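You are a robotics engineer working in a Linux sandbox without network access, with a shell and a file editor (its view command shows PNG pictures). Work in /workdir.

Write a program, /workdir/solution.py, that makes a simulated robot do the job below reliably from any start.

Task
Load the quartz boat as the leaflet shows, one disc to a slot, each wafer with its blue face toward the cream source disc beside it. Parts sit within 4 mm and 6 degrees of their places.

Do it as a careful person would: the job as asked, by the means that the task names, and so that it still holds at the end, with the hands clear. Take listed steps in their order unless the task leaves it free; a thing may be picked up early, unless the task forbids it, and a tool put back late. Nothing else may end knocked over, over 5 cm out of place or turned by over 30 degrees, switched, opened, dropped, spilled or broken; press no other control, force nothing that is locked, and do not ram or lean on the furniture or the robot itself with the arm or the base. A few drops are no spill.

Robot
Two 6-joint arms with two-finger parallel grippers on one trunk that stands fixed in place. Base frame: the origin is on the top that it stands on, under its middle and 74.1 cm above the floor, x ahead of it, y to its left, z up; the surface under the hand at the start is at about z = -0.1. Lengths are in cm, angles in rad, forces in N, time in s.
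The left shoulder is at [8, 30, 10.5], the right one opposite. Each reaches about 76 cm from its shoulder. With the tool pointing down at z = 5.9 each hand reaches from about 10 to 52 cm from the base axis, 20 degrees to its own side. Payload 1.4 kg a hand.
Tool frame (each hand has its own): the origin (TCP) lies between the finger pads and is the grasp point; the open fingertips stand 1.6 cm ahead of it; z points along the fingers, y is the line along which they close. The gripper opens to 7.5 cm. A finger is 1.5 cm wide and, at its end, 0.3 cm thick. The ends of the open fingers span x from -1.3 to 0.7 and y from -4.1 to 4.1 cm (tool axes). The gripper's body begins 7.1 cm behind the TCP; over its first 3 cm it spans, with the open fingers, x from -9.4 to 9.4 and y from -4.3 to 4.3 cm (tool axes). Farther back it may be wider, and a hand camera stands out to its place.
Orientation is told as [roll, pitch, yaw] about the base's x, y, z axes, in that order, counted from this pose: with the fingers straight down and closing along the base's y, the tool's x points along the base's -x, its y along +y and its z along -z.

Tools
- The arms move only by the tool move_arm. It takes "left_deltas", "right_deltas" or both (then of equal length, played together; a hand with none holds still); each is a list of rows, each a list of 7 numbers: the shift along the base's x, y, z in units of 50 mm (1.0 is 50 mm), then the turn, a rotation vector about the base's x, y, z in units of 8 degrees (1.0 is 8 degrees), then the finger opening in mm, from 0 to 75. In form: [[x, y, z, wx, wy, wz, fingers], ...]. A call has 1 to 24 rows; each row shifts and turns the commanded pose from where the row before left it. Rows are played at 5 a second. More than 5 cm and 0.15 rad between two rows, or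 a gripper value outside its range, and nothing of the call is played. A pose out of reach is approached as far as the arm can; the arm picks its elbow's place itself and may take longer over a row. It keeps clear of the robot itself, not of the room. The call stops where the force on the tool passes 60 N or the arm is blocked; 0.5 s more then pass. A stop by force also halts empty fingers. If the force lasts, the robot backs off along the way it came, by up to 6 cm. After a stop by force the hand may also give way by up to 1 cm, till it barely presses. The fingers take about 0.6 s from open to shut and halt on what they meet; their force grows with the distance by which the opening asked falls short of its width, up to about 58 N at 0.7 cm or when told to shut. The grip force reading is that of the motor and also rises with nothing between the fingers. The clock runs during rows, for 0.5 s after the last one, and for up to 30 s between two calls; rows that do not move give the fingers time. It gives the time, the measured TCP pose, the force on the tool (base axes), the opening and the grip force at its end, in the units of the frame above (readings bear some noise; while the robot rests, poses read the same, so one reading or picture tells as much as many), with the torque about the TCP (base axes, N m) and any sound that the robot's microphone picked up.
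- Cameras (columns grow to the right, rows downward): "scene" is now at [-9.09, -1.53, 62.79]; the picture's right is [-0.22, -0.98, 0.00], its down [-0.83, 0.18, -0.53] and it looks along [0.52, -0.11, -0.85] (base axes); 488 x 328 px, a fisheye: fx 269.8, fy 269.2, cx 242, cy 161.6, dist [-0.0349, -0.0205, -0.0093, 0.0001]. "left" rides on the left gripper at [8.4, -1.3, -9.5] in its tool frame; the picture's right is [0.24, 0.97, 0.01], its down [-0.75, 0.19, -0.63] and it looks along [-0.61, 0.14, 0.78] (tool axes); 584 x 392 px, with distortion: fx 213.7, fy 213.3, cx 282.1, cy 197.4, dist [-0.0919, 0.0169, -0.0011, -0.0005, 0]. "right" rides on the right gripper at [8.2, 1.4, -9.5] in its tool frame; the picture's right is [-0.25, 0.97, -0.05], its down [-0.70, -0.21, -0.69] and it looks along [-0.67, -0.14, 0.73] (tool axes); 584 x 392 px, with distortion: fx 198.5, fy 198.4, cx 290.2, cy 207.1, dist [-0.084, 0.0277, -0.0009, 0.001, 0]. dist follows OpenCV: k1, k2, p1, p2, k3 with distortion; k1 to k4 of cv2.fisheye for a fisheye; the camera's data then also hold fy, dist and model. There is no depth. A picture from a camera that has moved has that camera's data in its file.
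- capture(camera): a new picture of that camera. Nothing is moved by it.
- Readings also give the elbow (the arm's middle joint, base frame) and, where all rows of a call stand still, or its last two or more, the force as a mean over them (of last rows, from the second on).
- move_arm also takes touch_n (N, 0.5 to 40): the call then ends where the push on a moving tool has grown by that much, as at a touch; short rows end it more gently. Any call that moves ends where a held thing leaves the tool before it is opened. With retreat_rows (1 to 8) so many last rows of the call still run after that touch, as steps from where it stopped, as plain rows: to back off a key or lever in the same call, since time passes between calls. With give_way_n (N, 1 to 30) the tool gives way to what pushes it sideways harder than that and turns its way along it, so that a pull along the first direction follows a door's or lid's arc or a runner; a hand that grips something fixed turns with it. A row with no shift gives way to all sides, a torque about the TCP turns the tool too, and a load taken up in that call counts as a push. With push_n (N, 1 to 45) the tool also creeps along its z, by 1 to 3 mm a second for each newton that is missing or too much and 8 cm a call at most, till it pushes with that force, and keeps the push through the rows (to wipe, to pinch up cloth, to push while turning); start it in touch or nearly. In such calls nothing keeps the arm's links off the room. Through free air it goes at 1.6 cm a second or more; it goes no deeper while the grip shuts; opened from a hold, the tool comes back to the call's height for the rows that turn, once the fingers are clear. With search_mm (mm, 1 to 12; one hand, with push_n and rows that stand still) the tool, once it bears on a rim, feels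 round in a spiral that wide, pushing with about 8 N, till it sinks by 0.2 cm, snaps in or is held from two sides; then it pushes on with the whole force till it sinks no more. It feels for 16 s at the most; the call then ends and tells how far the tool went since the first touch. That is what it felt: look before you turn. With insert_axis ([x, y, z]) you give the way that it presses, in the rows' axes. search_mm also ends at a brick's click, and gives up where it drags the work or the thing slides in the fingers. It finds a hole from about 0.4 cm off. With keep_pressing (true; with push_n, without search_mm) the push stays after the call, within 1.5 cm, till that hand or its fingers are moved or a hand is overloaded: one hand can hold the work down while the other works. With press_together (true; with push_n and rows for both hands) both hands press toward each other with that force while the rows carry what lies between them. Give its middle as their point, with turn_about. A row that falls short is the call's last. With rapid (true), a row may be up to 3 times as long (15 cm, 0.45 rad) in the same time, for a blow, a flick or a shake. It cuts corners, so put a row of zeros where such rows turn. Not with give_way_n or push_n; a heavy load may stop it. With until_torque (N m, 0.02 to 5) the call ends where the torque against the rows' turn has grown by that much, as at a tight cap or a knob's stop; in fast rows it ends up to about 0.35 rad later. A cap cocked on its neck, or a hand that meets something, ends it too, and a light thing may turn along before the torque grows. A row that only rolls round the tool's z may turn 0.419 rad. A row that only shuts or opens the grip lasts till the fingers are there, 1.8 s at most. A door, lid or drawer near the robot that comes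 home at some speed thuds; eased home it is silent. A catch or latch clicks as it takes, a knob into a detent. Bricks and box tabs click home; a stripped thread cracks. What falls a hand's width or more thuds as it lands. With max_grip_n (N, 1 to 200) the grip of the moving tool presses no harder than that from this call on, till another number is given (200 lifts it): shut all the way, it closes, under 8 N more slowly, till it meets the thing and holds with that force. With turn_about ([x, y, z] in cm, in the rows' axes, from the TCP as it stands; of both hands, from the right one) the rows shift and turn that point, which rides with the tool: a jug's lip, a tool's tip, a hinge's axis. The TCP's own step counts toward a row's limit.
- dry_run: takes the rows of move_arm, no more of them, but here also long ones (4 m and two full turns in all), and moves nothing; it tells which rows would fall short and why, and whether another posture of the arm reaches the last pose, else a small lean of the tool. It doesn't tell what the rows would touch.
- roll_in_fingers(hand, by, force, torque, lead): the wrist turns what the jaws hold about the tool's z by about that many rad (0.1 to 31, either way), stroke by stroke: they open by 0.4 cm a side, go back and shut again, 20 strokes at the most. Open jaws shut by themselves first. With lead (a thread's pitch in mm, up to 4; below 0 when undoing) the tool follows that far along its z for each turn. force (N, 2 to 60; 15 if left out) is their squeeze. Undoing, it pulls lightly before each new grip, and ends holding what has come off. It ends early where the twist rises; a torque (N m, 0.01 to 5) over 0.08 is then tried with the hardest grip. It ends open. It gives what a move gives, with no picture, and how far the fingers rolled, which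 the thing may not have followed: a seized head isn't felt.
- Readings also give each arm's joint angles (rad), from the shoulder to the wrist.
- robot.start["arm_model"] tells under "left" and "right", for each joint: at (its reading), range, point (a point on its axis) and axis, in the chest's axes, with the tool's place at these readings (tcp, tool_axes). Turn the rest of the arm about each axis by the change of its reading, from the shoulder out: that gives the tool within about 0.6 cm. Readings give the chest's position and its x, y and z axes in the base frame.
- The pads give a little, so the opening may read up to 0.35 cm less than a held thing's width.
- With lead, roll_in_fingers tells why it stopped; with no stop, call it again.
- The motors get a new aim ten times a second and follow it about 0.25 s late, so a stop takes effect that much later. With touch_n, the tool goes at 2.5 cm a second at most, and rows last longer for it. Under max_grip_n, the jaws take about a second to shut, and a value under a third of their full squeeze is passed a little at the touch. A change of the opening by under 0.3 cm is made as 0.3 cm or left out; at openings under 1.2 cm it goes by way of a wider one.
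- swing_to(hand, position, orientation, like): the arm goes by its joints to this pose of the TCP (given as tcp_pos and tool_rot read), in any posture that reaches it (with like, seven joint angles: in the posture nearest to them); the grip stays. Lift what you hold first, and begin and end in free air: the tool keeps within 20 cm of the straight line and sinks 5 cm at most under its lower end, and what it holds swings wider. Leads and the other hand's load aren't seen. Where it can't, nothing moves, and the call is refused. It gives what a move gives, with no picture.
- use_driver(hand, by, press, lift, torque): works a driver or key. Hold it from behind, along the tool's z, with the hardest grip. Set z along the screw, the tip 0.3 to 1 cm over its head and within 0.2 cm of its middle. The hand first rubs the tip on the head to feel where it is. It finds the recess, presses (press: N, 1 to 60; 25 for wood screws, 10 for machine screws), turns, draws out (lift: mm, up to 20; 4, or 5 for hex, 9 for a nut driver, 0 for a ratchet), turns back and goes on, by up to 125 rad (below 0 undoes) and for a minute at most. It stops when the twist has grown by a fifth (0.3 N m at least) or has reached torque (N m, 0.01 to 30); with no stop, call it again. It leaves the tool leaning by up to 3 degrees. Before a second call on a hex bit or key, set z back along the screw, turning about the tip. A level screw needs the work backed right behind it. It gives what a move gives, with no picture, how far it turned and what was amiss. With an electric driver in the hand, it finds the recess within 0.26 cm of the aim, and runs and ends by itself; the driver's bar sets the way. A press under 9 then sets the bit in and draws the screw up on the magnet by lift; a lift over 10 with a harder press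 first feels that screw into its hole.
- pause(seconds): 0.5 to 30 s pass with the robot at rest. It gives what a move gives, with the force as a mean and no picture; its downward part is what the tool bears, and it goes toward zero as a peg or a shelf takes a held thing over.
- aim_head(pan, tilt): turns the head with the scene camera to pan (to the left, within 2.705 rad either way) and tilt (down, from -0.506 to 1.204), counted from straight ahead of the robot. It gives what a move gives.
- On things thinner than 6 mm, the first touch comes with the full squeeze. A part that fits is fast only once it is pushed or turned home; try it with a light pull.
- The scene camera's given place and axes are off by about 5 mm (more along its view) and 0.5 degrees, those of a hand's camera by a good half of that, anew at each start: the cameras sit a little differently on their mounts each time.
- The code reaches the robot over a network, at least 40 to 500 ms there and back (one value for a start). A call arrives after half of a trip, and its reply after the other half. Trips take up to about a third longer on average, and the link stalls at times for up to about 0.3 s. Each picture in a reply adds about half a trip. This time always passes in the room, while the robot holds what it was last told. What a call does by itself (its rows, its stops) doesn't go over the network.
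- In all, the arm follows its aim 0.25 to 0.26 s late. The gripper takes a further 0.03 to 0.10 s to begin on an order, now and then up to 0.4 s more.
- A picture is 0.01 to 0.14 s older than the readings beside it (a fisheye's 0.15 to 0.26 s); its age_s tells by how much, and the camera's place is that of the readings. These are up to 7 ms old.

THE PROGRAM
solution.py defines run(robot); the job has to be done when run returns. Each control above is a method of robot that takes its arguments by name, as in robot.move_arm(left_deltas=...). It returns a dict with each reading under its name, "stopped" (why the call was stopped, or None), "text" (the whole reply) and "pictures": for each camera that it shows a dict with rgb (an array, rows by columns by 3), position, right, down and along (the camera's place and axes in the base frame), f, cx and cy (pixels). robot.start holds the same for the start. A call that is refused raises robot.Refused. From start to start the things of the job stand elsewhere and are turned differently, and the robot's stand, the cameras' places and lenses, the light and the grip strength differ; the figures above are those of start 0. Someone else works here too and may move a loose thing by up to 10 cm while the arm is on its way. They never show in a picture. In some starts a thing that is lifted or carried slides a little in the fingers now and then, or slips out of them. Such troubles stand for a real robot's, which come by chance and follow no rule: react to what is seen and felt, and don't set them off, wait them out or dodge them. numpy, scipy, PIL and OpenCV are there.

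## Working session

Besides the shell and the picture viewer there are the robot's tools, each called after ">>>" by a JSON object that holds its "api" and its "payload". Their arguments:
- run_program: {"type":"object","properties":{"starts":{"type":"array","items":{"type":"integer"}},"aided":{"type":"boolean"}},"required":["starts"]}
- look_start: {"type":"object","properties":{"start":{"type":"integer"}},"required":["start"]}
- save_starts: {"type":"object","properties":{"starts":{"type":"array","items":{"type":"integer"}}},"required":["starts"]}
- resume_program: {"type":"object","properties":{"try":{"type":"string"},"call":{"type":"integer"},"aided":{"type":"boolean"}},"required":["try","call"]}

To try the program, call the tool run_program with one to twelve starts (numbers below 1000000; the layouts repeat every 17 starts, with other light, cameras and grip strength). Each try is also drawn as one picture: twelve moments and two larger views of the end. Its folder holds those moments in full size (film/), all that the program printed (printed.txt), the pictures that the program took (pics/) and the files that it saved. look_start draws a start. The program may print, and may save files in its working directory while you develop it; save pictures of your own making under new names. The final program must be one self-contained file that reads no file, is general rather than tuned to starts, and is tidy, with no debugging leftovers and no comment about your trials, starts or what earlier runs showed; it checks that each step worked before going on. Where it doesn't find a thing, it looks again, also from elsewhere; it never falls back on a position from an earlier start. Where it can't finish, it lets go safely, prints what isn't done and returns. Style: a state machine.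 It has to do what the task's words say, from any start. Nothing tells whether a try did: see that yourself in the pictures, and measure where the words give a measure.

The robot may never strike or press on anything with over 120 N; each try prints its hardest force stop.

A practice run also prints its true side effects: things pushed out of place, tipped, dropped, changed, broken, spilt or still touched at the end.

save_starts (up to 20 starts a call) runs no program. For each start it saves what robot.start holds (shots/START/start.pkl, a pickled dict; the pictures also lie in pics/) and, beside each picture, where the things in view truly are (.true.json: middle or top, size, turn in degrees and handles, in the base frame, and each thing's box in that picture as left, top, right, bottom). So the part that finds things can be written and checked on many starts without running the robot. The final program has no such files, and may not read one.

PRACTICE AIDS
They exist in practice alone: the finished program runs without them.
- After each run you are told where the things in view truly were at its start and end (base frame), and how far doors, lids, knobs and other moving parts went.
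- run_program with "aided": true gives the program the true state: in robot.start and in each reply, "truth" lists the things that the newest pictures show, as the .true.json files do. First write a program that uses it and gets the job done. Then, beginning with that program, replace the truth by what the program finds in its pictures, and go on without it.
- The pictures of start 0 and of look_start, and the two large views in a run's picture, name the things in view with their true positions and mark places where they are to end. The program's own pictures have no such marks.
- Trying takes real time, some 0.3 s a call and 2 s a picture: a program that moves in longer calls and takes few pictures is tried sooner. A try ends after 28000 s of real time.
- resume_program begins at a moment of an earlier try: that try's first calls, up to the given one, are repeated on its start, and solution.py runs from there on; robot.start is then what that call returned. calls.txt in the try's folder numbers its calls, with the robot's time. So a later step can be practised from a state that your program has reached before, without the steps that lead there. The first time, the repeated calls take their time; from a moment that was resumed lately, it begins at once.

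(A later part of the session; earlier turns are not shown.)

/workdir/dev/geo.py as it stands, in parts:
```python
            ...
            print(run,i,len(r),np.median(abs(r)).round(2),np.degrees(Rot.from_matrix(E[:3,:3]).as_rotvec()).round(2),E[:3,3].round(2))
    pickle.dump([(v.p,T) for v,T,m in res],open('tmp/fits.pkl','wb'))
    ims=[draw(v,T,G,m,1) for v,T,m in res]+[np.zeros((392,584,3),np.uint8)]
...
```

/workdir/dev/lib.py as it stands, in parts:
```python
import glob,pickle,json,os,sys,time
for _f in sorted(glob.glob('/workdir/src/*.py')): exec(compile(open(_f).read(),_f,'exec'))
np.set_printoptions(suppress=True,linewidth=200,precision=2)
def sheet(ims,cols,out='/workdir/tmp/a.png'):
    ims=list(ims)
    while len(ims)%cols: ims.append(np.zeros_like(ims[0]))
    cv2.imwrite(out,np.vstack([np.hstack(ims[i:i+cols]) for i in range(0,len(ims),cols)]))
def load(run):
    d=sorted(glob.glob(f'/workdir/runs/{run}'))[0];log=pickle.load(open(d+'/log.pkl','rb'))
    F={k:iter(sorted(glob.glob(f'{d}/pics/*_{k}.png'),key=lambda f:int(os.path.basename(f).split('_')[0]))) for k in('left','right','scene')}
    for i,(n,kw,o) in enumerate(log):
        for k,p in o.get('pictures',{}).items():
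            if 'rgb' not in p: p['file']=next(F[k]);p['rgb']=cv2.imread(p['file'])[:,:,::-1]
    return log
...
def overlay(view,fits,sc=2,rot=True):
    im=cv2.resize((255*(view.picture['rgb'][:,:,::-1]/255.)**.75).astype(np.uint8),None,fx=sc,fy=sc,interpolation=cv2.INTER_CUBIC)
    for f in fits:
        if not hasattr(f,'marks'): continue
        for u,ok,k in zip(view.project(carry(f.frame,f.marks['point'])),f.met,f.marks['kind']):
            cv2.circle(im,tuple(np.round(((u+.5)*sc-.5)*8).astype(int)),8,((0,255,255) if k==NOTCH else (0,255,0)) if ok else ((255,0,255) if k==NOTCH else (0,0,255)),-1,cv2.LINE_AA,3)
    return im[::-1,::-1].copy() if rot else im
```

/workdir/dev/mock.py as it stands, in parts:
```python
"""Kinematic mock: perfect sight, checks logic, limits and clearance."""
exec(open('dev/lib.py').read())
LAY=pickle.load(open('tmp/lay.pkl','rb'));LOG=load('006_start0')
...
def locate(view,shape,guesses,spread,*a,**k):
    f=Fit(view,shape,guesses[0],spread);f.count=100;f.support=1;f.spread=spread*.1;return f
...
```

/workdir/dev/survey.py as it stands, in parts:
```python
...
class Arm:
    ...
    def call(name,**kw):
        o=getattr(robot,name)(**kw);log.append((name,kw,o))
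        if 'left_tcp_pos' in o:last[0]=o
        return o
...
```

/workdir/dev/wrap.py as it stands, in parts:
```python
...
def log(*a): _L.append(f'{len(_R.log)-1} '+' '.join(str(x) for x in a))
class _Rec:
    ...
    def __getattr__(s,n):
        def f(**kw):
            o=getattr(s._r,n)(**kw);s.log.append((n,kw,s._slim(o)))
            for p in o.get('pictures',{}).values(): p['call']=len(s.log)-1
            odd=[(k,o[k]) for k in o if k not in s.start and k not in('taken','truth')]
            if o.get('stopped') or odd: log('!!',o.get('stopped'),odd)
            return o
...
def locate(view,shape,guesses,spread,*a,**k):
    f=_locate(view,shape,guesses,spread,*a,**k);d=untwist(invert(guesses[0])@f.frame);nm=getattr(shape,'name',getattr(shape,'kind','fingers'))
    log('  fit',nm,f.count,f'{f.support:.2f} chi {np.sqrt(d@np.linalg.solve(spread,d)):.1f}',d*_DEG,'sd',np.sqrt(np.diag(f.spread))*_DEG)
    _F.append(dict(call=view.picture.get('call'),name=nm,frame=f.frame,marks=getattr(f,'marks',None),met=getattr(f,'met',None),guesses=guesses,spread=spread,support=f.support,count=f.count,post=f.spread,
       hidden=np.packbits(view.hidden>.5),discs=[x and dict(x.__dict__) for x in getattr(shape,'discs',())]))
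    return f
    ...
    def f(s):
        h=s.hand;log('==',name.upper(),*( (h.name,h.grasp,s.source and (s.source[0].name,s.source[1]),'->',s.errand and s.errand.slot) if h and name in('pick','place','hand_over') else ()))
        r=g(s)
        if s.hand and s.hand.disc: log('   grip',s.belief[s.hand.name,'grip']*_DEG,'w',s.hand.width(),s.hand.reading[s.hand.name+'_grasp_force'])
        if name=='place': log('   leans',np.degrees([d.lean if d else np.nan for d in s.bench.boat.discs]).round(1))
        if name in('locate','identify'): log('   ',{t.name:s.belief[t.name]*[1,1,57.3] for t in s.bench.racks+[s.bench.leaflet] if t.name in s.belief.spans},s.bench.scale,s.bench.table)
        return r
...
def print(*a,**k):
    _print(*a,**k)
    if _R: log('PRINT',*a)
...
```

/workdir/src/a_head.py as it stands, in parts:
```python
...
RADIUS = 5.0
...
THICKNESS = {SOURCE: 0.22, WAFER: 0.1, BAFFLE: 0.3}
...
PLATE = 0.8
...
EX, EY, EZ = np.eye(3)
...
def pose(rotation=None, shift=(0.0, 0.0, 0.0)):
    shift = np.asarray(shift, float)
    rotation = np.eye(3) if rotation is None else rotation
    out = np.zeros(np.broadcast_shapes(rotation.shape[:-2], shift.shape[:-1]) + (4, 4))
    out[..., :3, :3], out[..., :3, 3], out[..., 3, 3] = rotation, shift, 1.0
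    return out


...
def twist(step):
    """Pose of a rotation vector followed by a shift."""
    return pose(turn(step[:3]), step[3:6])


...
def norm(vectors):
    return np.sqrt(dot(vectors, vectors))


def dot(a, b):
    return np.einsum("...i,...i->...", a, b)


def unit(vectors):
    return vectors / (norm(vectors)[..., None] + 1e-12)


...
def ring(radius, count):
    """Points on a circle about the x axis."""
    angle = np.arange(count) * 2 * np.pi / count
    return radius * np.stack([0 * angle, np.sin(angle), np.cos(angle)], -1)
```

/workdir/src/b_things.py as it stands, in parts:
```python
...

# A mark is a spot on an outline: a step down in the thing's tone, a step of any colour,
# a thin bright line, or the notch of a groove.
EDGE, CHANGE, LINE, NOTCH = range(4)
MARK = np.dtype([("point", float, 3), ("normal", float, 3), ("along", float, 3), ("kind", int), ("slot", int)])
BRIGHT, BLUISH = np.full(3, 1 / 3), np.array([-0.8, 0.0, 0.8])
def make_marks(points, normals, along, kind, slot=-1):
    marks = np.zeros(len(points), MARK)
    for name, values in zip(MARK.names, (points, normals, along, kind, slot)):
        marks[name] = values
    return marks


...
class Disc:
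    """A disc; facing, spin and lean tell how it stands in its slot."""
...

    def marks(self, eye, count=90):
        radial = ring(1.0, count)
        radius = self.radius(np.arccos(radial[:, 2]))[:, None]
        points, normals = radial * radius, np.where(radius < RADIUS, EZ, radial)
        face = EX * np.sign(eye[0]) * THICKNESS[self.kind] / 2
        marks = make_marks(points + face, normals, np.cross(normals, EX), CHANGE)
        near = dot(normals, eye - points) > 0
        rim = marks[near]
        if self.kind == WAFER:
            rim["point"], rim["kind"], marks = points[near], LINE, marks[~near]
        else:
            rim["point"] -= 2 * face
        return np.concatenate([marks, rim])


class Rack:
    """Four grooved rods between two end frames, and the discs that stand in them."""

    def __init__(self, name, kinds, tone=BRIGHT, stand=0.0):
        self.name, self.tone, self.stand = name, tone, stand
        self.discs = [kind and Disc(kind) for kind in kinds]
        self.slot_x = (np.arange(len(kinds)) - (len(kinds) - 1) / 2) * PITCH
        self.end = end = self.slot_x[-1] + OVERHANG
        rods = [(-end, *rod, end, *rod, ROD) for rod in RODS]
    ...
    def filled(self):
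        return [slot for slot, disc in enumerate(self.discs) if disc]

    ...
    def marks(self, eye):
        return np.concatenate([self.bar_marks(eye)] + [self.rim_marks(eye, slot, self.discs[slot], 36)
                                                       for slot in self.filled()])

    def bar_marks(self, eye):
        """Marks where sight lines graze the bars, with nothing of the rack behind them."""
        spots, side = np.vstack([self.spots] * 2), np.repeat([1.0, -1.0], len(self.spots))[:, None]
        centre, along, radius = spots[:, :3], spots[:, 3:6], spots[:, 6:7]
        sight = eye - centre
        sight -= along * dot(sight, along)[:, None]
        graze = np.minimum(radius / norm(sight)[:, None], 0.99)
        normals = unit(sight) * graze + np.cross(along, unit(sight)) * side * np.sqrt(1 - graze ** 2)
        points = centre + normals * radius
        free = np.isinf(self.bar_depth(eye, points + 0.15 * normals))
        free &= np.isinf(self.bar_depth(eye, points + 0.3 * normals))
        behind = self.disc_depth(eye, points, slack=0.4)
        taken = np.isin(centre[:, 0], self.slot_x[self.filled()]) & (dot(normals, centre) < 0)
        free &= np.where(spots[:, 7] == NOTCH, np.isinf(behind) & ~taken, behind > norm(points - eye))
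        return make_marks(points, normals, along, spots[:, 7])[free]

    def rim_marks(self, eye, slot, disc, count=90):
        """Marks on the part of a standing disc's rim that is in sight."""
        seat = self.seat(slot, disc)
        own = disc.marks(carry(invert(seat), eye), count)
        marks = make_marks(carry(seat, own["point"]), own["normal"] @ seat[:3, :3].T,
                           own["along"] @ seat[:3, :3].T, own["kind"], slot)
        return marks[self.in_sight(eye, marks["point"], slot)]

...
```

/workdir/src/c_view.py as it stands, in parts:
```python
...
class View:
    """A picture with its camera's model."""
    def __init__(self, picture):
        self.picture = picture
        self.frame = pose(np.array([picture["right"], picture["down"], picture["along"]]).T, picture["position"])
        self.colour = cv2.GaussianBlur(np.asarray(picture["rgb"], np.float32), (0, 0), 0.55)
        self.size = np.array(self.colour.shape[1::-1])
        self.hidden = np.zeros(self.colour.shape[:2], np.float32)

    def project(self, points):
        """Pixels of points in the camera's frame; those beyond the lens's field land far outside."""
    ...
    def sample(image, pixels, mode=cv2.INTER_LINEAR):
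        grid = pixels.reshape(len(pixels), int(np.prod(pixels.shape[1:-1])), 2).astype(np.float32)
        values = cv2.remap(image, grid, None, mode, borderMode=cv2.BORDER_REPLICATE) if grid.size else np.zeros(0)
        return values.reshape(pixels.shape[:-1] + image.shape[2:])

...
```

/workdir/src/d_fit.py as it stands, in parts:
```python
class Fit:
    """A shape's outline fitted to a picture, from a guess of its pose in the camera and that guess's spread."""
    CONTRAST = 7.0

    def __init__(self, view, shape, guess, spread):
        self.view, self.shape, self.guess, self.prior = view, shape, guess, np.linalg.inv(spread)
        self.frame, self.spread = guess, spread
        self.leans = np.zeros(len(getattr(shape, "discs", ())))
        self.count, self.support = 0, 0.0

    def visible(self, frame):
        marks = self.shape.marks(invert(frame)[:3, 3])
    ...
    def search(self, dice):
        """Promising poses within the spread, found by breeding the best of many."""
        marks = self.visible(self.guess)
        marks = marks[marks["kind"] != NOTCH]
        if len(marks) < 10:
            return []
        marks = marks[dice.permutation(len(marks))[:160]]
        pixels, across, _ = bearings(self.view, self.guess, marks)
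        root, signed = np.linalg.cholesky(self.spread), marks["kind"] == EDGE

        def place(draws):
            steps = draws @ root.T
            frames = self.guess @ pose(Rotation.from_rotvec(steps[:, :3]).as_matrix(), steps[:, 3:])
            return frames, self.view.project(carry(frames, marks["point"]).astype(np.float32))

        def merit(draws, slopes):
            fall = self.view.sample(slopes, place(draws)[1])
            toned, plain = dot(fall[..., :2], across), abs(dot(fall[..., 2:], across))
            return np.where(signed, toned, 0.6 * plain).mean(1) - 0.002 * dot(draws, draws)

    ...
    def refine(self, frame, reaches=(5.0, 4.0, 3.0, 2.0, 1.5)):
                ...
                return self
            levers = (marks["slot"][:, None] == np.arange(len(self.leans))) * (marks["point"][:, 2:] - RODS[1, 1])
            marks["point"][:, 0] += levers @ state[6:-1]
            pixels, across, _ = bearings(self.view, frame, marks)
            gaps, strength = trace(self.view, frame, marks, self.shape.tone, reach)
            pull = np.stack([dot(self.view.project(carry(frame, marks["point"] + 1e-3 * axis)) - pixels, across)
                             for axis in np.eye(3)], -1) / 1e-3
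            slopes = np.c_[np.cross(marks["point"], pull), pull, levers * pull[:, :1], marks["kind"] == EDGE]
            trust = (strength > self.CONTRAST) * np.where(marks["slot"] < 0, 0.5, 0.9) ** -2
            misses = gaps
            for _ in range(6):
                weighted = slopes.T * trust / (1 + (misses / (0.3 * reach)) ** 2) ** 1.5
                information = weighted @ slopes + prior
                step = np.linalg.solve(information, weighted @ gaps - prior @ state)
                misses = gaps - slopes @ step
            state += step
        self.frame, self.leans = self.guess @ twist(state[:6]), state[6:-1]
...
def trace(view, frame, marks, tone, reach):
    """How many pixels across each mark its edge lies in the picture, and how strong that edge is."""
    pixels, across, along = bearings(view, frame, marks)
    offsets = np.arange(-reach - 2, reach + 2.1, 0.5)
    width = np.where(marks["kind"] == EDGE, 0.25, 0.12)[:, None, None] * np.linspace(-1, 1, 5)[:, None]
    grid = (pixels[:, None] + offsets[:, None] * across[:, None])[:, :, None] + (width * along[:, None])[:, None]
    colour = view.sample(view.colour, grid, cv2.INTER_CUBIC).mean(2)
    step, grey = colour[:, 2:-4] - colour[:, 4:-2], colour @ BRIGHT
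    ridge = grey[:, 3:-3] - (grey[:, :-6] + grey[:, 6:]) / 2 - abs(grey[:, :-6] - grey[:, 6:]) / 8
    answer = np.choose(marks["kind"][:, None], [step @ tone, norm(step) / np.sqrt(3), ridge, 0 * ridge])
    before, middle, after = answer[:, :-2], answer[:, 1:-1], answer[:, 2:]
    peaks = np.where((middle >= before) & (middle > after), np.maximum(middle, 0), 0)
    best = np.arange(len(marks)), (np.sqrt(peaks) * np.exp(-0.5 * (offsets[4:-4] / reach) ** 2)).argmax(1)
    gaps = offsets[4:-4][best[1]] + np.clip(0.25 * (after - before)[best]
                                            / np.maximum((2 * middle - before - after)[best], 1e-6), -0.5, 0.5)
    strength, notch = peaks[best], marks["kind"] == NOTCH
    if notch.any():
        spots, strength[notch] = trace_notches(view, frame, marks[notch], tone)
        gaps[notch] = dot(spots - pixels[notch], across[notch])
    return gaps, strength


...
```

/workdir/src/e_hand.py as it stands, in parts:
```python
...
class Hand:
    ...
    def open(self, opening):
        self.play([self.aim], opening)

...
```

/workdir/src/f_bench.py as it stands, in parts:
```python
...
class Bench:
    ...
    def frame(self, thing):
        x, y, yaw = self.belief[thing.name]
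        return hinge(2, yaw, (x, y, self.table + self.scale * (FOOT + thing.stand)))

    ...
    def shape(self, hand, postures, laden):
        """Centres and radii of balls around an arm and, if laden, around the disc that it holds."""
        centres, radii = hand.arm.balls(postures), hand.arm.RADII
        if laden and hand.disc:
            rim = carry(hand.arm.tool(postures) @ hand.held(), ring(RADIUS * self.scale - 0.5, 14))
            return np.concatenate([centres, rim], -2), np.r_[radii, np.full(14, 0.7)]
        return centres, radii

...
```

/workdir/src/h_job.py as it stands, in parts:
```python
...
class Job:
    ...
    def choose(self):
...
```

```bash
cd /workdir && export OMP_NUM_THREADS=1 OPENBLAS_NUM_THREADS=1 && cat > dev/show.py <<'E'
"""show.py run cols zoom call[:x,y] ...  overlays of fits; zoom 1 = whole picture"""
exec(open('dev/lib.py').read())
import types
run=sys.argv[1];log=load(run);F=pickle.load(open(glob.glob(f'runs/{run}')[0]+'/fits.pkl','rb'));sc=float(sys.argv[3]);ims=[]
for a in sys.argv[4:]:
    raw=a.endswith('r');a=a.rstrip('r');c=int(a.split(':')[0]);v=View(list(log[c][2]['pictures'].values())[0]);fs=[types.SimpleNamespace(**f) for f in F if f['call']==c and f['marks'] is not None]
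    im=overlay(v,[] if raw else fs,sc,'scene' not in log[c][2]['pictures'])
    if sc>1:
        u=np.array(eval(a.split(':')[1])) if ':' in a else v.size-v.project(fs[0].frame[:3,3]);u=(u*sc).astype(int);u=np.clip(u,250,np.array(im.shape[1::-1])-250);im=im[u[1]-250:u[1]+250,u[0]-250:u[0]+250].copy()
    cv2.putText(im,f"{c} "+' '.join(f'{f.support:.2f}' for f in fs),(4,14),0,.5,(0,255,255),1);ims.append(im)
sheet(ims,int(sys.argv[2]))
E
cat > dev/l.sh <<'E'
# l.sh run from to
awk -v a=$2 -v b=$3 '$1>=a && $1<=b' /workdir/runs/$1/log.txt | sed 's/  */ /g; s/\[ /[/g; s/ \]/]/g; s/\b0\././g'
E
sh dev/l.sh 008_start5 38 85 | cut -c1-170
```

```text
38 !! None [("right joints allow a turn about the tool's z of", [2.443, -1.745])]
39 !! None [("right joints allow a turn about the tool's z of", [1.396, -2.967])]
40 fit fingers 63 .98 chi 1.0 [-.23 -.06 -.19 .02 -. .01] sd [.14 .2 .22 .01 .01 .04]
40 fit boat 243 .94 chi 2.4 [-.4 -.42 .13 .12 -.11 -.35] sd [.15 .11 .05 .01 .01 .03]
41 !! None [("right joints allow a turn about the tool's z of", [1.92, -1.92])]
41 == IDENTIFY
42 !! None [("right joints allow a turn about the tool's z of", [1.745, -2.618])]
43 fit blue cassette 176 .71 chi 1.8 [-.13 -.24 -5.69 .62 1.23 -.08] sd [.19 .16 .13 .02 .04 .06]
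44 !! None [("right joints allow a turn about the tool's z of", [1.92, -1.92])]
45 !! None [("left joints allow a turn about the tool's z of", [.524, -3.491])]
46 !! None [("left joints allow a turn about the tool's z of", [.175, -.873])]
47 fit blue cassette 137 .68 chi 1.7 [.06 -.12 .12 .1 -.26 .18] sd [.17 .18 .16 .03 .02 .04]
48 !! None [("left joints allow a turn about the tool's z of", [1.396, -2.618])]
49 !! None [("left joints allow a turn about the tool's z of", [1.92, -1.92])]
50 !! None [("right joints allow a turn about the tool's z of", [3.665, -.524])]
51 fit blue cassette 128 .63 chi 1.0 [.1 -.09 -.21 .06 .07 -.01] sd [.2 .17 .15 .02 .01 .04]
51 blue cassette 0 [31.61 37.48 39.46] [43.81 40.92 34.25]
51 blue cassette 1 [109.84 108.46 95.76] [184.35 174.95 148.61]
51 blue cassette 2 [152.51 148.23 127.82] [175.43 164.46 140.39]
51 blue cassette 3 [139.01 135.57 116.55] [140.91 132.5 112.81]
51 blue cassette 4 [23.07 23.54 19.33] [37.5 43.32 41.8]
52 !! None [("right joints allow a turn about the tool's z of", [1.92, -1.92])]
53 !! None [("left joints allow a turn about the tool's z of", [2.618, -1.745])]
54 fit white cassette 156 .76 chi 1.5 [-.14 .19 -2.36 -.04 1.22 -.08] sd [.2 .16 .12 .02 .04 .06]
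55 !! None [("left joints allow a turn about the tool's z of", [.524, -3.84])]
56 fit white cassette 123 .86 chi 1.1 [-.16 -.04 .07 .05 .01 -.08] sd [.19 .19 .14 .02 .02 .04]
57 !! None [("left joints allow a turn about the tool's z of", [1.92, -1.92])]
58 !! None [("left joints allow a turn about the tool's z of", [1.92, -1.92])]
59 !! None [("right joints allow a turn about the tool's z of", [3.491, -.524])]
60 !! None [("right joints allow a turn about the tool's z of", [.524, -.349])]
61 fit white cassette 118 .82 chi 2.1 [-.04 .07 .17 .01 -.26 .16] sd [.15 .17 .12 .02 .02 .05]
61 white cassette 0 [101.89 110.8 107.5] [4.31 33.88 70.14]
61 white cassette 1 [38.65 43.93 49.61] [3.22 35.29 74.59]
61 white cassette 2 [38.6 43.99 49.96] [2.8 39.72 80.24]
61 white cassette 3 [38.11 43.08 49.02] [3.01 41.93 84.54]
61 white cassette 4 [39.22 44.48 50.14] [9.48 45.97 92.14]
61 white cassette 5 [41.39 45.4 50.74] [57.13 114.15 185.8]
61 {'boat': array([36.21, -3.18, -93.23]), 'blue cassette': array([31.74, -34.94, -125.56]), 'white cassette': array([35.12, 30.85, -70.26]), 'leaflet': array([53.64, -.6
61 == CHOOSE
61 == PICK right 77 ('blue cassette', 1) -> 8
62 !! None [("right joints allow a turn about the tool's z of", [2.443, -1.745])]
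63 !! None [("right joints allow a turn about the tool's z of", [1.396, -2.793])]
64 fit blue cassette 176 .81 chi 1.7 [.11 -.07 -.31 .14 .14 .04] sd [.17 .15 .11 .02 .03 .04]
64 r off [.34 3.21] [. 5.02 .72 1.86 -.29 2.4] F [2.9, .9, 1.0]
65 !! None [("right joints allow a turn about the tool's z of", [1.396, -2.793])]
65 r off [.05 .28] [-.13 .15 -.23 .04 .03 .27] F [1.0, .4, 1.7]
66 fit blue cassette 154 .80 chi .8 [.02 .02 -.11 -.02 .05 .01] sd [.17 .14 .1 .02 .03 .03]
66 r off [.06 .29] [-.12 .12 -.14 -.01 .05 .28] F [1.0, .4, 1.7]
66 r off [.08 3.21] [-.12 .12 -.14 .63 .07 3.14] F [1.0, .4, 1.7]
67 !! None [("right joints allow a turn about the tool's z of", [1.396, -2.793])]
67 r off [.12 .1] [-.15 .12 -.22 .06 -.11 -.08] F [.6, 1.9, 2.7]
68 !! None [("right joints allow a turn about the tool's z of", [1.571, -2.793])]
68 r off [.11 .12] [-.16 .13 -.24 .07 -.09 -.09] F [.0, 1.5, 1.2]
69 !! None [("right joints allow a turn about the tool's z of", [1.571, -2.793])]
69 r off [.03 .1] [-.02 -.27 .05 -.04 -.02 -.09] F [.7, .6, -.9]
70 fit blue cassette 115 .74 chi 1.0 [. -.09 -.08 .05 .05 .03] sd [.17 .14 .13 .02 .03 .03]
70 r off [.05 .14] [.25 -.29 . -.09 -.04 -.09] F [.7, .6, -.9]
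71 !! None [('left_mean force', [-.09, -.43, -.34]), ('right_mean force', [1.54, .27, .51]), ("right joints allow a turn about the tool's z of", [1.571, -2.793])]
72 fit source disc 58 .74 chi 1.2 [.13 -.13 -.28 .02 .09 .24] sd [.67 .17 .14 .02 .11 .13]
72 fit blue cassette 110 .77 chi .5 [-. -.03 .02 . .01 .02] sd [.17 .14 .12 .02 .03 .03]
73 !! None [("right joints allow a turn about the tool's z of", [1.571, -2.793])]
74 fit source disc 69 .87 chi 1.0 [-.1 .22 .01 -.02 -.08 .02] sd [.72 .13 .13 .02 .1 .13]
74 fit blue cassette 130 .80 chi .9 [-.02 .01 .05 -.05 .02 -.02] sd [.16 .13 .11 .02 .03 .03]
75 !! None [("right joints allow a turn about the tool's z of", [1.396, -2.967])]
76 fit source disc 54 .68 chi .9 [.05 -.07 .26 -.01 .06 -.04] sd [.76 .14 .14 .02 .1 .12]
76 fit blue cassette 119 .81 chi .7 [-.12 -.11 -. .05 -.05 -.05] sd [.13 .14 .14 .02 .04 .04]
76 grip [.01 -.07 .07 -.14 -. -.15] w .09 56.1
76 == CARRY
76 grip [.01 -.07 .07 -.14 -. -.15] w .09 56.1
76 == PLACE right 77 ('blue cassette', 1) -> 8
77 !! None [("right joints allow a turn about the tool's z of", [1.222, -2.967])]
78 fit source disc 28 .35 chi 1.1 [.01 .23 .38 -.02 .01 -.01] sd [.81 .19 .18 .02 .1 .12]
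78 disc not seen
78 fit boat 111 .87 chi 1.2 [-.11 .01 .22 -.08 -.15 -.02] sd [.12 .08 .08 .02 .02 .02]
79 !! None [("right joints allow a turn about the tool's z of", [1.396, -2.967])]
79 r off [.06 1.71] [-.19 .17 -.24 .79 .04 1.51] F [.7, .1, .9]
80 !! None [("right joints allow a turn about the tool's z of", [1.396, -2.967])]
80 r off [.07 .12] [.05 -.09 .13 -.05 -.06 -.11] F [-.7, 1.7, 2.0]
81 fit source disc 52 .66 chi .6 [-.08 .14 .03 -.01 -.02 -.03] sd [.84 .13 .13 .02 .1 .12]
81 fit boat 169 .91 chi 1.1 [-.16 -.02 -.03 .06 .02 -.03] sd [.08 .06 .05 .01 .01 .01]
81 r off [.15 .13] [.22 -.08 .14 -.08 -.13 -.1] F [-.7, 1.7, 2.0]
82 !! None [("right joints allow a turn about the tool's z of", [1.396, -2.967])]
82 r off [.07 .14] [.07 -.09 .2 -.11 -.05 -.07] F [.4, .6, -.4]
83 fit source disc 57 .72 chi .2 [-.03 -. -.02 . -. -.02] sd [.88 .13 .13 .02 .1 .12]
83 fit boat 173 .92 chi .6 [. .01 .02 .01 .02 .02] sd [.07 .05 .05 .01 .01 .01]
83 r off [.07 .18] [.05 -.14 .19 -.15 -.06 -.09] F [.4, .6, -.4]
83 r off [.07 .76] [.05 -.14 .19 .23 -.06 .72] F [.4, .6, -.4]
84 !! None [("right joints allow a turn about the tool's z of", [1.396, -2.967])]
84 r off [.15 .21] [.09 -.14 -.22 .08 -.14 .19] F [.4, -.1, .3]
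85 !! None [("right joints allow a turn about the tool's z of", [1.396, -2.967])]
85 r off [.02 .08] [-.01 -.2 -.17 -.06 -.01 .03] F [2.5, 3.8, 1.7]
```

```bash
cd /workdir && export OMP_NUM_THREADS=1 OPENBLAS_NUM_THREADS=1 && sed -i "s/and k not in('taken','truth')\]/and k not in('taken','truth') and 'allow a turn' not in k and 'mean force' not in k]/" dev/wrap.py && sed -i '/allow a turn/d' runs/008_start5/log.txt && grep -E "==|leans|grip|not" runs/008_start5/log.txt | grep -vE "CARRY|CHOOSE" | uniq | sed 's/  */ /g' | cut -c1-100 | tail -52; sh dev/l.sh 008_start5 312 400
```

```text
2 == LOCATE
10 == SURVEY
41 == IDENTIFY
61 == PICK right 77 ('blue cassette', 1) -> 8
76 grip [ 0.01 -0.07 0.07 -0.14 -0. -0.15] w 0.09 56.1
76 == PLACE right 77 ('blue cassette', 1) -> 8
78 disc not seen
93 leans [ nan nan nan nan nan nan nan nan -0.6 nan nan]
93 == PICK right 77 ('blue cassette', 2) -> 5
108 grip [-0.03 0.03 0.1 -0.1 -0.01 -0.1 ] w 0.13 22.9
108 == PLACE right 77 ('blue cassette', 2) -> 5
128 leans [ nan nan nan nan nan 0.9 nan nan -0.7 nan nan]
128 == PICK right 77 ('blue cassette', 3) -> 2
141 grip [-0.01 0.15 0.16 -0.05 -0.01 -0.06] w 0.13 23.5
141 == PLACE right 77 ('blue cassette', 3) -> 2
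160 leans [ nan nan 1. nan nan 0.8 nan nan -0.9 nan nan]
160 == PICK left 78 ('white cassette', 0) -> 7
170 disc not seen
174 grip [ 0.71 0.13 0.47 0.09 0.05 -0.12] w 0.09 0.2
174 == PLACE left 78 ('white cassette', 0) -> 7
208 leans [ nan nan 0.1 nan nan -0.2 nan -0.5 0.1 nan nan]
208 == PICK left 77 ('white cassette', 1) -> 1
219 disc not seen
221 grip [ 0.49 0.4 0.64 -0.13 0.01 -0.11] w 0.07 4.8
221 == PLACE left 77 ('white cassette', 1) -> 1
238 leans [ nan 0. 0.1 nan nan -0.2 nan 0.4 0. nan nan]
238 == PICK left 77 ('white cassette', 2) -> 4
249 disc not seen
251 grip [ 0.47 0.34 0.67 -0.12 0.02 -0.11] w 0.07 8.4
251 == PLACE left 77 ('white cassette', 2) -> 4
266 leans [ nan -0.2 0.1 nan -0.7 -0.3 nan 0.3 0. nan nan]
266 == PICK left 82 ('white cassette', 3) -> 3
279 grip [0.29 0.24 0.52 0.45 0.01 0.04] w 0.07 11.3
279 == HAND_OVER left 82 ('white cassette', 3) -> 3
294 grip [-0.27 -0.08 -0.35 -0.11 -0.05 -0.34] w 0.02 38.9
294 == PLACE right 61 ('white cassette', 3) -> 3
305 disc not seen
313 leans [ nan 0.4 0.4 1.4 0.8 -0.1 nan 0.7 0.2 nan nan]
313 == PICK left 82 ('white cassette', 4) -> 6
318 PRINT PICK: the white cassette is not where it was
312 fit boat 161 .63 chi 1.8 [-.05 .14 .12 -.08 -.04 .09] sd [.11 .05 .08 .01 .02 .01]
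313 leans [nan .4 .4 1.4 .8 -.1 nan .7 .2 nan nan]
313 == CHOOSE
313 == PICK left 82 ('white cassette', 4) -> 6
316 fit white cassette 97 .63 chi .8 [. -.07 -. .06 .03 .01] sd [.09 .09 .09 .01 .03 .02]
316 l off [.14 3.93] [-.11 .43 .39 3.69 -.11 1.3] F [2.1, .6, 3.4]
317 l off [.07 .21] [.07 -.61 -.27 -.18 .06 -.07] F [1.2, .9, 1.5]
318 fit white cassette 56 .44 chi .7 [-.07 .04 -.04 -. -.04 -.03] sd [.1 .13 .13 .02 .03 .03]
318 PRINT PICK: the white cassette is not where it was
318 cpu 35.295062331000004
```

```bash
cd /workdir && export OMP_NUM_THREADS=1 OPENBLAS_NUM_THREADS=1 && rm -f tmp/a.png; python dev/show.py 008_start5 3 2.2 70 78 83 170 305 318
```

```text
(no output)
```

View /workdir/tmp/a.png

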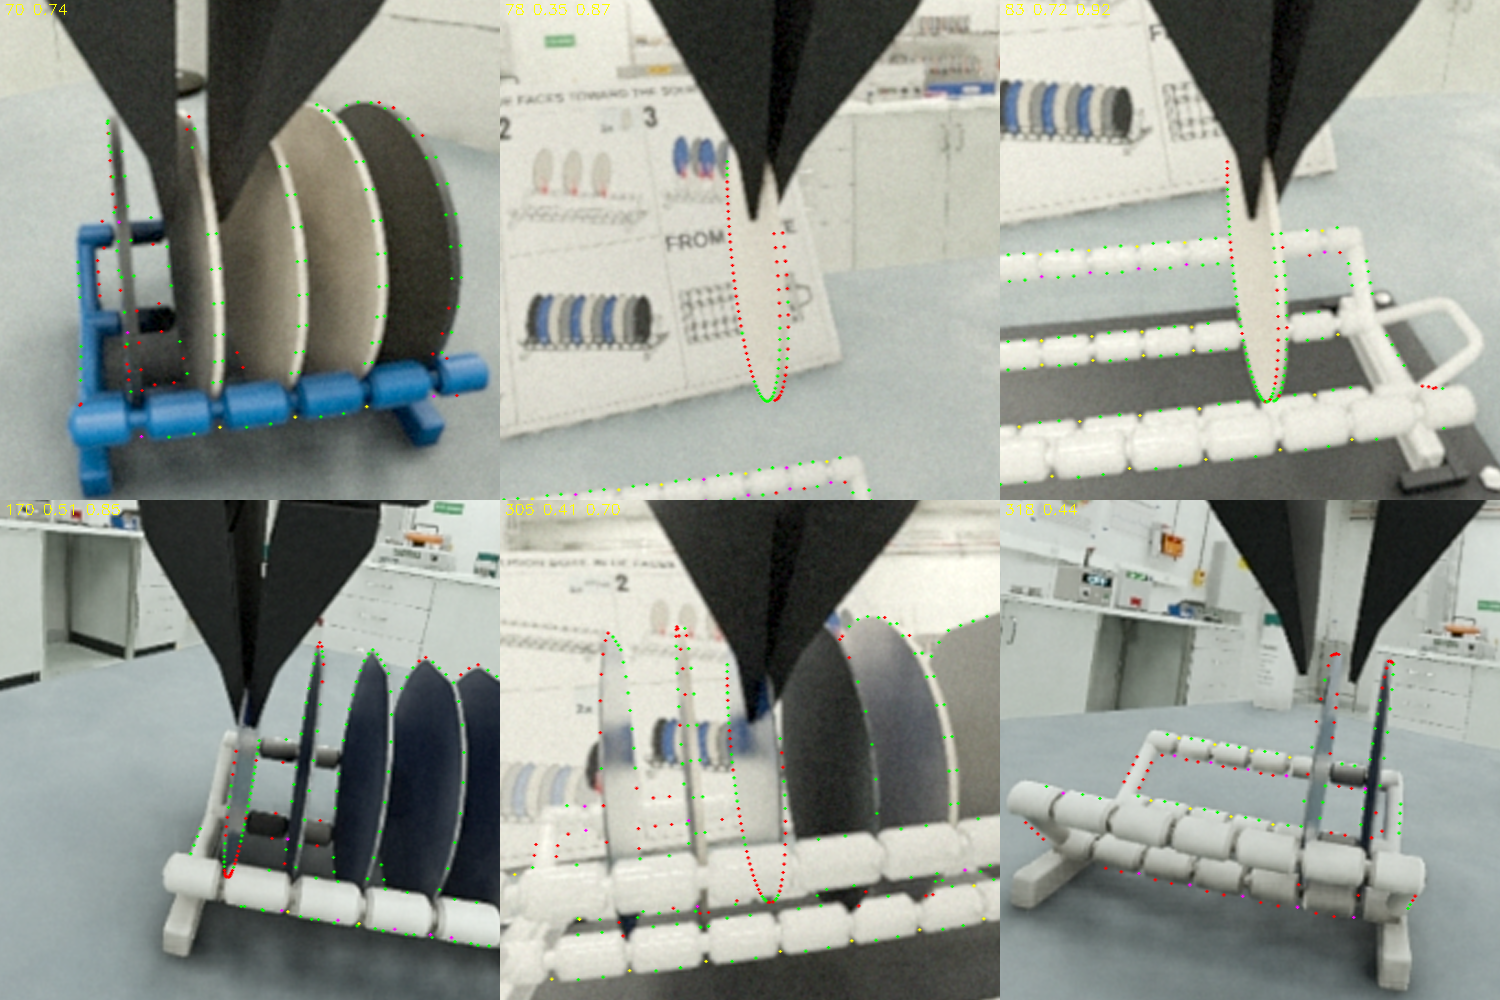

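```bash
cd /workdir && sh dev/l.sh 008_start5 177 207 | sed 's/ sd .*//' | cut -c1-120; echo; sh dev/l.sh 008_start5 280 311 | sed 's/ sd .*//' | grep -v "fit boat"
```

```text
177 l off [.07 1.48] [-.06 .15 -.05 .95 -.07 1.13] F [-1.2, 1.7, -1.1]
178 l off [.22 .21] [.24 -.21 -.25 -.14 -.2 -.14] F [1.5, -2.3, .8]
179 l off [.03 .07] [.08 .01 -.06 -.02 -.02 .06] F [-2.7, 6.5, -3.7]
180 fit wafer 39 .78 chi 1.9 [.04 -.14 .77 -.03 . .03]
180 fit boat 217 .88 chi 1.5 [-.14 -.15 -.04 .1 -.06 -.08]
180 l off [.18 .14] [.44 .16 .47 .08 -.15 .12] F [-2.7, 6.5, -3.7]
181 l off [.11 .2] [-.17 .14 .51 .18 .07 .09] F [1.8, -3.7, 2.2]
182 l off [.04 .18] [-.05 .01 .27 .17 -.02 .06] F [3.4, -7.0, 2.7]
183 fit wafer 33 .66 chi .8 [-.09 -.16 .21 -.01 -.03 -.01]
183 fit boat 219 .89 chi 1.7 [-.04 -.15 .12 -.05 .11 .05]
183 l off [.04 .08] [-.01 -.09 .29 .02 .03 .07] F [3.4, -7.0, 2.7]
183 l off [.04 .98] [-.01 -.09 .29 .47 .02 .85] F [3.4, -7.0, 2.7]
184 l off [.05 .29] [-.04 -.28 -.36 -.26 .03 -.11] F [.0, .6, -1.3]
185 l off [.05 .25] [.05 -.12 .1 -.19 .04 -.15] F [.6, -1.5, -.5]
186 l off [.01 .2] [.09 -.12 .12 -.15 -. -.13] F [.3, .4, -1.5]
188 fit wafer 42 .84 chi 1.8 [.28 -.22 .22 -. .07 .1]
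188 fit boat 199 .84 chi 1.2 [-.07 -.05 .04 -.05 -.03 -.04]
188 l off [.1 .34] [-.2 .47 -.01 .26 .09 .19] F [.2, 1.6, -1.1]
189 l off [.1 .12] [.18 .22 .25 .11 -.08 -.02] F [-4.4, 6.9, -3.8]
190 fit wafer 33 .66 chi .7 [.08 -.03 .13 . .02 .04]
190 fit boat 200 .84 chi 2.0 [-.03 -.01 .17 -.07 .06 -.08]
190 l off [.03 .16] [.1 .34 .24 .12 -.01 .09] F [-4.4, 6.9, -3.8]
190 l off [.04 .67] [.1 .34 .24 .38 -.02 .54] F [-4.4, 6.9, -3.8]
191 l off [.02 .37] [-.12 .04 .17 .21 .01 .3] F [-.6, .5, .1]
192 l off [.04 .15] [-.1 .13 .19 .13 .03 .08] F [.1, -2.1, 1.6]
193 l off [.05 .1] [-.12 .01 -.13 .07 .04 .07] F [-1.4, 3.1, -.7]
194 fit wafer 30 .60 chi .4 [.04 -.05 .08 . . .03]
194 fit boat 200 .84 chi 1.4 [-.15 -.13 -.01 .05 -.01 -.05]
194 l off [.01 .17] [-.04 .15 -.11 .12 -. .11] F [-1.4, 3.1, -.7]
195 l off [.01 .18] [-.05 .24 -.08 .12 .01 .11] F [.1, .0, .9]
196 l off [.05 .19] [-.31 .44 .18 .14 -.03 .09] F [.8, -2.8, 2.9]
197 l off [.02 .11] [-.22 .19 .15 .04 -. .1] F [-2.6, 5.3, .2]
198 fit wafer 30 .60 chi .3 [.01 .06 -.09 -. -.01 .02]
198 fit boat 197 .82 chi 1.7 [-.17 -.11 .1 -. -.06 -.07]
198 l off [.02 .19] [-.19 .36 -.01 .11 -.01 .14] F [-2.6, 5.3, .2]
199 l off [.03 .21] [.24 -.04 -.13 .18 -.01 .09] F [-1.5, 2.8, .5]
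200 l off [.04 .21] [.09 .05 -.16 .18 .03 .11] F [.4, -1.5, 3.8]
201 l off [.03 .13] [-.37 .3 .16 .06 -. .1] F [.1, -1.5, 3.3]
203 fit wafer 29 .58 chi 1.4 [-.28 .13 -.2 -.01 -.09 -.06]
203 fit boat 200 .84 chi 1.5 [-.13 -.09 .14 -.02 -.02 -.07]
203 l off [.02 .13] [-.23 .18 -.13 . -.01 .12] F [-.6, 1.9, 2.0]
205 fit boat 191 .80 chi 1.1 [-.02 -.1 -.01 .02 .01 .05]
207 fit boat 234 .89 chi 1.3 [-.09 -.02 -.11 .07 -.09 -.07]

282 fit wafer 36 .69 chi 1.3 [.2 -.27 -.06 -. .01 .1]
283 r off [.24 2.34] [.17 .2 -.55 -.07 .21 2.34] F [-.3, -1.2, -2.8]
284 r off [.03 .23] [-.16 -.11 -.24 .03 -.02 .23] F [-2.6, -.8, .0]
285 fit wafer 40 .63 chi 2.9 [.11 -.46 .63 -.23 .24 -.1]
285 r off [.32 .23] [-.62 .02 -.26 .21 -.28 .1] F [-2.6, -.8, .0]
285 r off [.29 3.11] [-.62 .02 -.26 .21 -.25 3.1] F [-2.6, -.8, .0]
286 r off [.17 .23] [.01 -.16 .55 .2 -.13 -.1] F [-1.4, -2.4, -3.2]
287 r off [.08 .18] [.37 -.31 .22 .02 -.05 -.16] F [-.6, -.3, -.7]
288 r off [.07 .07] [.27 -.04 .08 -.04 .05 -.05] F [-.1, .4, .2]
289 fit wafer 48 .81 chi 1.2 [.02 -.34 .12 . .03 .02]
289 r off [.06 .1] [.15 -.02 .19 -.04 .05 -.08] F [-.1, .4, .2]
291 fit wafer 43 .73 chi 2.3 [-.1 .3 .35 -.07 .19 .3]
294 fit wafer 48 .81 chi .9 [.01 -.27 .28 .02 .04 .02]
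294 grip [-.27 -.08 -.35 -.11 -.05 -.34] w .02 38.9
294 == CARRY
294 grip [-.27 -.08 -.35 -.11 -.05 -.34] w .02 38.9
294 == PLACE right 61 ('white cassette', 3) -> 3
298 fit wafer 39 .66 chi .8 [.09 -.1 .07 . .07 -.01]
299 r off [.08 1.62] [.22 .04 -.64 1.45 -.04 .72] F [.6, 2.8, 1.2]
300 r off [.06 .14] [.06 -.33 .12 .04 .05 .12] F [.0, -1.1, 1.5]
301 fit wafer 29 .49 chi .4 [.04 -.07 .06 . .01 -.02]
301 r off [.16 .08] [-.11 -.31 .04 .06 .15 -.02] F [.0, -1.1, 1.5]
302 r off [.02 .16] [.07 -.09 -.01 -.15 .02 -.06] F [.1, .0, -.2]
303 fit wafer 30 .51 chi .4 [.01 .01 -.11 . -.01 -.01]
303 r off [.06 .16] [-.06 -.01 -.06 -.12 .05 -.11] F [.1, .0, -.2]
303 r off [.05 .74] [-.06 -.01 -.06 .62 .05 .4] F [.1, .0, -.2]
304 r off [.09 .08] [-.07 .12 .2 .05 -.08 .05] F [.3, .4, 1.0]
305 fit wafer 24 .41 chi 1.0 [-.17 .09 -.08 -.01 -.04 .06]
305 disc not seen
305 r off [.06 .04] [-.13 .14 .21 .03 -.04 .02] F [.3, .4, 1.0]
305 r off [.06 .56] [-.13 .14 .21 .46 -.04 .32] F [.3, .4, 1.0]
306 r off [.09 .35] [-.1 .35 .1 .32 -.08 .1] F [1.1, 2.7, 2.4]
307 r off [.01 .03] [-.08 .4 . -.02 . -.01] F [-.4, -3.1, -.2]
308 fit wafer 29 .50 chi .6 [-.06 .23 -. -. -.02 .01]
308 r off [.07 .11] [-.24 .56 .18 .06 .05 -.06] F [-.4, -3.1, -.2]
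```

```bash
cd /workdir && export OMP_NUM_THREADS=1 OPENBLAS_NUM_THREADS=1 && rm -f tmp/a.png; cat > dev/held.py <<'E'
"""held.py run calls... : narrow crops of the disc fits"""
exec(open('dev/lib.py').read())
import types
run=sys.argv[1];log=load(run);F=pickle.load(open(glob.glob(f'runs/{run}')[0]+'/fits.pkl','rb'));ims=[]
for a in sys.argv[2:]:
    c=int(a.rstrip('r'));v=View(list(log[c][2]['pictures'].values())[0]);f=[types.SimpleNamespace(**f) for f in F if f['call']==c and f['name'] in THICKNESS][-1];sc=700/v.picture['f']
    im=np.pad(overlay(v,[] if a[-1]=='r' or f.marks is None else [f],sc),((300,300),(300,300),(0,0)));u=((v.size-v.project(f.guesses[0][:3,3]))*sc).astype(int)+300
    im=im[u[1]-190:u[1]+250,u[0]-90:u[0]+90].copy();cv2.putText(im,f"{c} {f.support:.2f}",(4,14),0,.5,(0,255,255),1);ims.append(im)
sheet(ims,min(8,len(ims)))
E
python dev/held.py 008_start5 174r 180r 188r 198r 282r 289r 291r 301r
```

```text
(no output)
```

View /workdir/tmp/a.png

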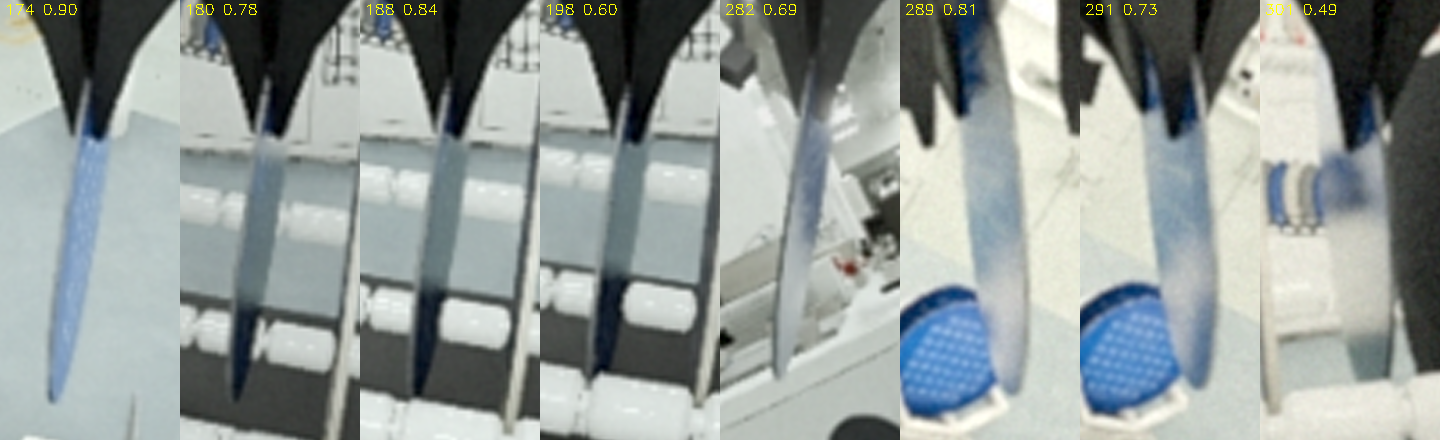

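```bash
cd /workdir && export OMP_NUM_THREADS=1 OPENBLAS_NUM_THREADS=1 && cat > dev/ed.py <<'E'
def sub(f,a,b,n=1):
    f='/workdir/src/'+f+'.py' if '/' not in f else f;s=open(f).read();assert s.count(a)>=1 and (n!=1 or s.count(a)==1),(f,a[:60],s.count(a));open(f,'w').write(s.replace(a,b))
def cut(f,a,z,b):
    f='/workdir/src/'+f+'.py' if '/' not in f else f;s=open(f).read();i=s.index(a);j=s.index(z,i+1) if z else len(s);open(f,'w').write(s[:i]+b+s[j:])
E
python - <<'E'
exec(open('dev/ed.py').read())
cut('b_things',"    def marks(self, eye, count=90):","class Rack",'''    def marks(self, eye, spacing=0.014):
        """Marks along the rim's outline, evenly spaced as seen from eye, and some where rim and face meet."""
        radial = ring(1.0, 720)
        radius = self.radius(np.arccos(radial[:, 2]))[:, None]
        points, normals = radial * radius, np.where(radius < RADIUS, EZ, radial)
        arcs = norm(np.diff(unit(points - eye), axis=0))
        chosen = np.unique(np.cumsum(arcs + 0.3 * arcs.mean()) // spacing, return_index=True)[1]
        points, normals = points[chosen], normals[chosen]
        face = EX * np.sign(eye[0]) * THICKNESS[self.kind] / 2
        marks = make_marks(points + face, normals, np.cross(normals, EX), CHANGE)
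        near = dot(normals, eye - points) > 0
        inner = marks[near][::3]
        marks["point"][near] -= 2 * face
        return np.concatenate([marks, inner])


''')
sub('b_things','''        return np.concatenate([self.bar_marks(eye)] + [self.rim_marks(eye, slot, self.discs[slot], 36)
                                                       for slot in self.filled()])''','''        rims = [self.rim_marks(eye, slot, self.discs[slot]) for slot in self.filled()]
        return np.concatenate([self.bar_marks(eye), *rims])''')
sub('b_things','def rim_marks(self, eye, slot, disc, count=90):','def rim_marks(self, eye, slot, disc):')
sub('b_things','eye), count)','eye), 0.035)')
sub('b_things','''        return make_marks(points, normals, along, spots[:, 7])[free]''','''        shaded = (spots[:, 7] == EDGE) & (normals[:, 2] < -0.3)
        return make_marks(points, normals, along, np.where(shaded, SHADED, spots[:, 7]))[free]''')
sub('b_things','''# A mark is a spot on an outline: a step down in the thing's tone, a step of any colour,
# a thin bright line, or the notch of a groove.
EDGE, CHANGE, LINE, NOTCH = range(4)''','''# A mark is a spot on an outline: a step down in the thing's tone, such a step that shade may reverse,
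# a step of any colour, or the notch of a groove.
EDGE, SHADED, CHANGE, NOTCH = range(4)''')
cut('d_fit','    offsets = np.arange(-reach - 2','    strength, notch','''    offsets = np.arange(-reach - 1, reach + 1.1, 0.5)
    width = np.where(marks["kind"] == CHANGE, 0.14, 0.25)[:, None, None] * np.linspace(-1, 1, 5)[:, None]
    grid = (pixels[:, None] + offsets[:, None] * across[:, None])[:, :, None] + (width * along[:, None])[:, None]
    colour = view.sample(view.colour, grid, cv2.INTER_CUBIC).mean(2)
    step = colour[:, :-2] - colour[:, 2:]
    fall, change = step @ tone, norm(step) / np.sqrt(3)
    answer = np.choose(marks["kind"][:, None], [fall, np.maximum(fall, 0.7 * change), change, 0])
    before, middle, after = answer[:, :-2], answer[:, 1:-1], answer[:, 2:]
    peaks = np.where((middle >= before) & (middle > after) & (middle > view.grain), middle, 0)
    best = np.arange(len(marks)), (peaks ** 0.4 * np.exp(-(offsets[2:-2] / reach) ** 2)).argmax(1)
    gaps = offsets[2:-2][best[1]] + np.clip(0.25 * (after - before)[best]
                                            / np.maximum((2 * middle - before - after)[best], 1e-6), -0.5, 0.5)
''')
sub('d_fit','    CONTRAST = 7.0\n','')
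sub('d_fit','(strength > self.CONTRAST) * np.where','np.minimum(strength / (3 * self.view.grain), 1) * np.where')
sub('d_fit','''        root, signed = np.linalg.cholesky(self.spread), marks["kind"] == EDGE''','''        root = np.linalg.cholesky(self.spread)''')
sub('d_fit','''            return np.where(signed, toned, 0.6 * plain).mean(1) - 0.002 * dot(draws, draws)''','''            answer = np.choose(marks["kind"], [toned, np.maximum(toned, 0.5 * plain), 0.6 * plain])
            return answer.mean(1) - 0.002 * dot(draws, draws)''')
sub('c_view','''        self.size = ''','''        # A step between neighbouring pixels has to be larger than this to be more than noise.
        self.grain = 1.5 + 2 * np.percentile(norm(np.diff(self.colour, axis=0)), 40) / np.sqrt(3)
        self.size = ''')
E
cat > dev/refit.py <<'E'
exec(open('dev/lib.py').read())
def shape_of(f):
    n=f['name']
    if n in THICKNESS: return Disc(n)
    r=Rack(n,[None]*len(f['discs']),BLUISH if n[:2]=='bl' else BRIGHT,PLATE*(n=='boat'));r.discs=[d and Disc(**d) for d in f['discs']];return r
def view_of(log,f):
    v=View(list(log[f['call']][2]['pictures'].values())[0]);v.hidden=np.unpackbits(f['hidden']).reshape(v.hidden.shape).astype(np.float32);return v
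if __name__=='__main__':
  for run in sys.argv[1:]:
    log=load(run);F=pickle.load(open(glob.glob(f'runs/{run}')[0]+'/fits.pkl','rb'));S={}
    for f in F:
        if f['name']=='fingers': continue
        v=view_of(log,f);sh=shape_of(f);g=locate(v,sh,f['guesses'],f['spread'])
        off=pose(shift=(.8,0,0)) if f['name'] in THICKNESS else twist([0,0,.1,1.1,1.5,0])
        b=locate(v,sh,[f['guesses'][0]@off],f['spread'])
        S.setdefault(f['name'],[]).append((f['call'],f['support'],g.support,g.count,b.support,v.grain))
    for k,a in S.items():
        a=np.array(a);p=lambda c:np.percentile(a[:,c],[0,10,50,90,100]);print(k,len(a),'old',p(1)[:3],'new',p(2)[:3],'n',p(3)[:3],'false',p(4)[2:],'worst',a[a[:,2].argsort()[:3],0],'grain',p(5)[2])
E
python dev/refit.py 008_start5
```

```text
boat 61 old [0.59 0.7  0.87] new [0.7  0.79 0.89] n [ 63. 146. 193.] false [0.21 0.26 0.96] worst [303. 312. 301.] grain 4.2436193263786794
blue cassette 21 old [0.63 0.68 0.77] new [0.72 0.76 0.87] n [ 74. 104. 135.] false [0.13 0.31 0.82] worst [ 51.  47. 141.] grain 4.182916047691439
white cassette 29 old [0.44 0.58 0.77] new [0.71 0.72 0.76] n [ 73.   97.6 150. ] false [0.2  0.32 0.75] worst [277. 165. 275.] grain 3.1506291216281785
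source disc 22 old [0.35 0.51 0.68] new [0.4  0.61 0.83] n [35.  53.2 72. ] false [0.07 0.32 0.77] worst [ 78. 110. 143.] grain 4.377245303410447
wafer 39 old [0.41 0.5  0.64] new [0.57 0.59 0.73] n [40. 44. 53.] false [0.28 0.48 0.73] worst [303. 247. 301.] grain 3.3839889141842674
```

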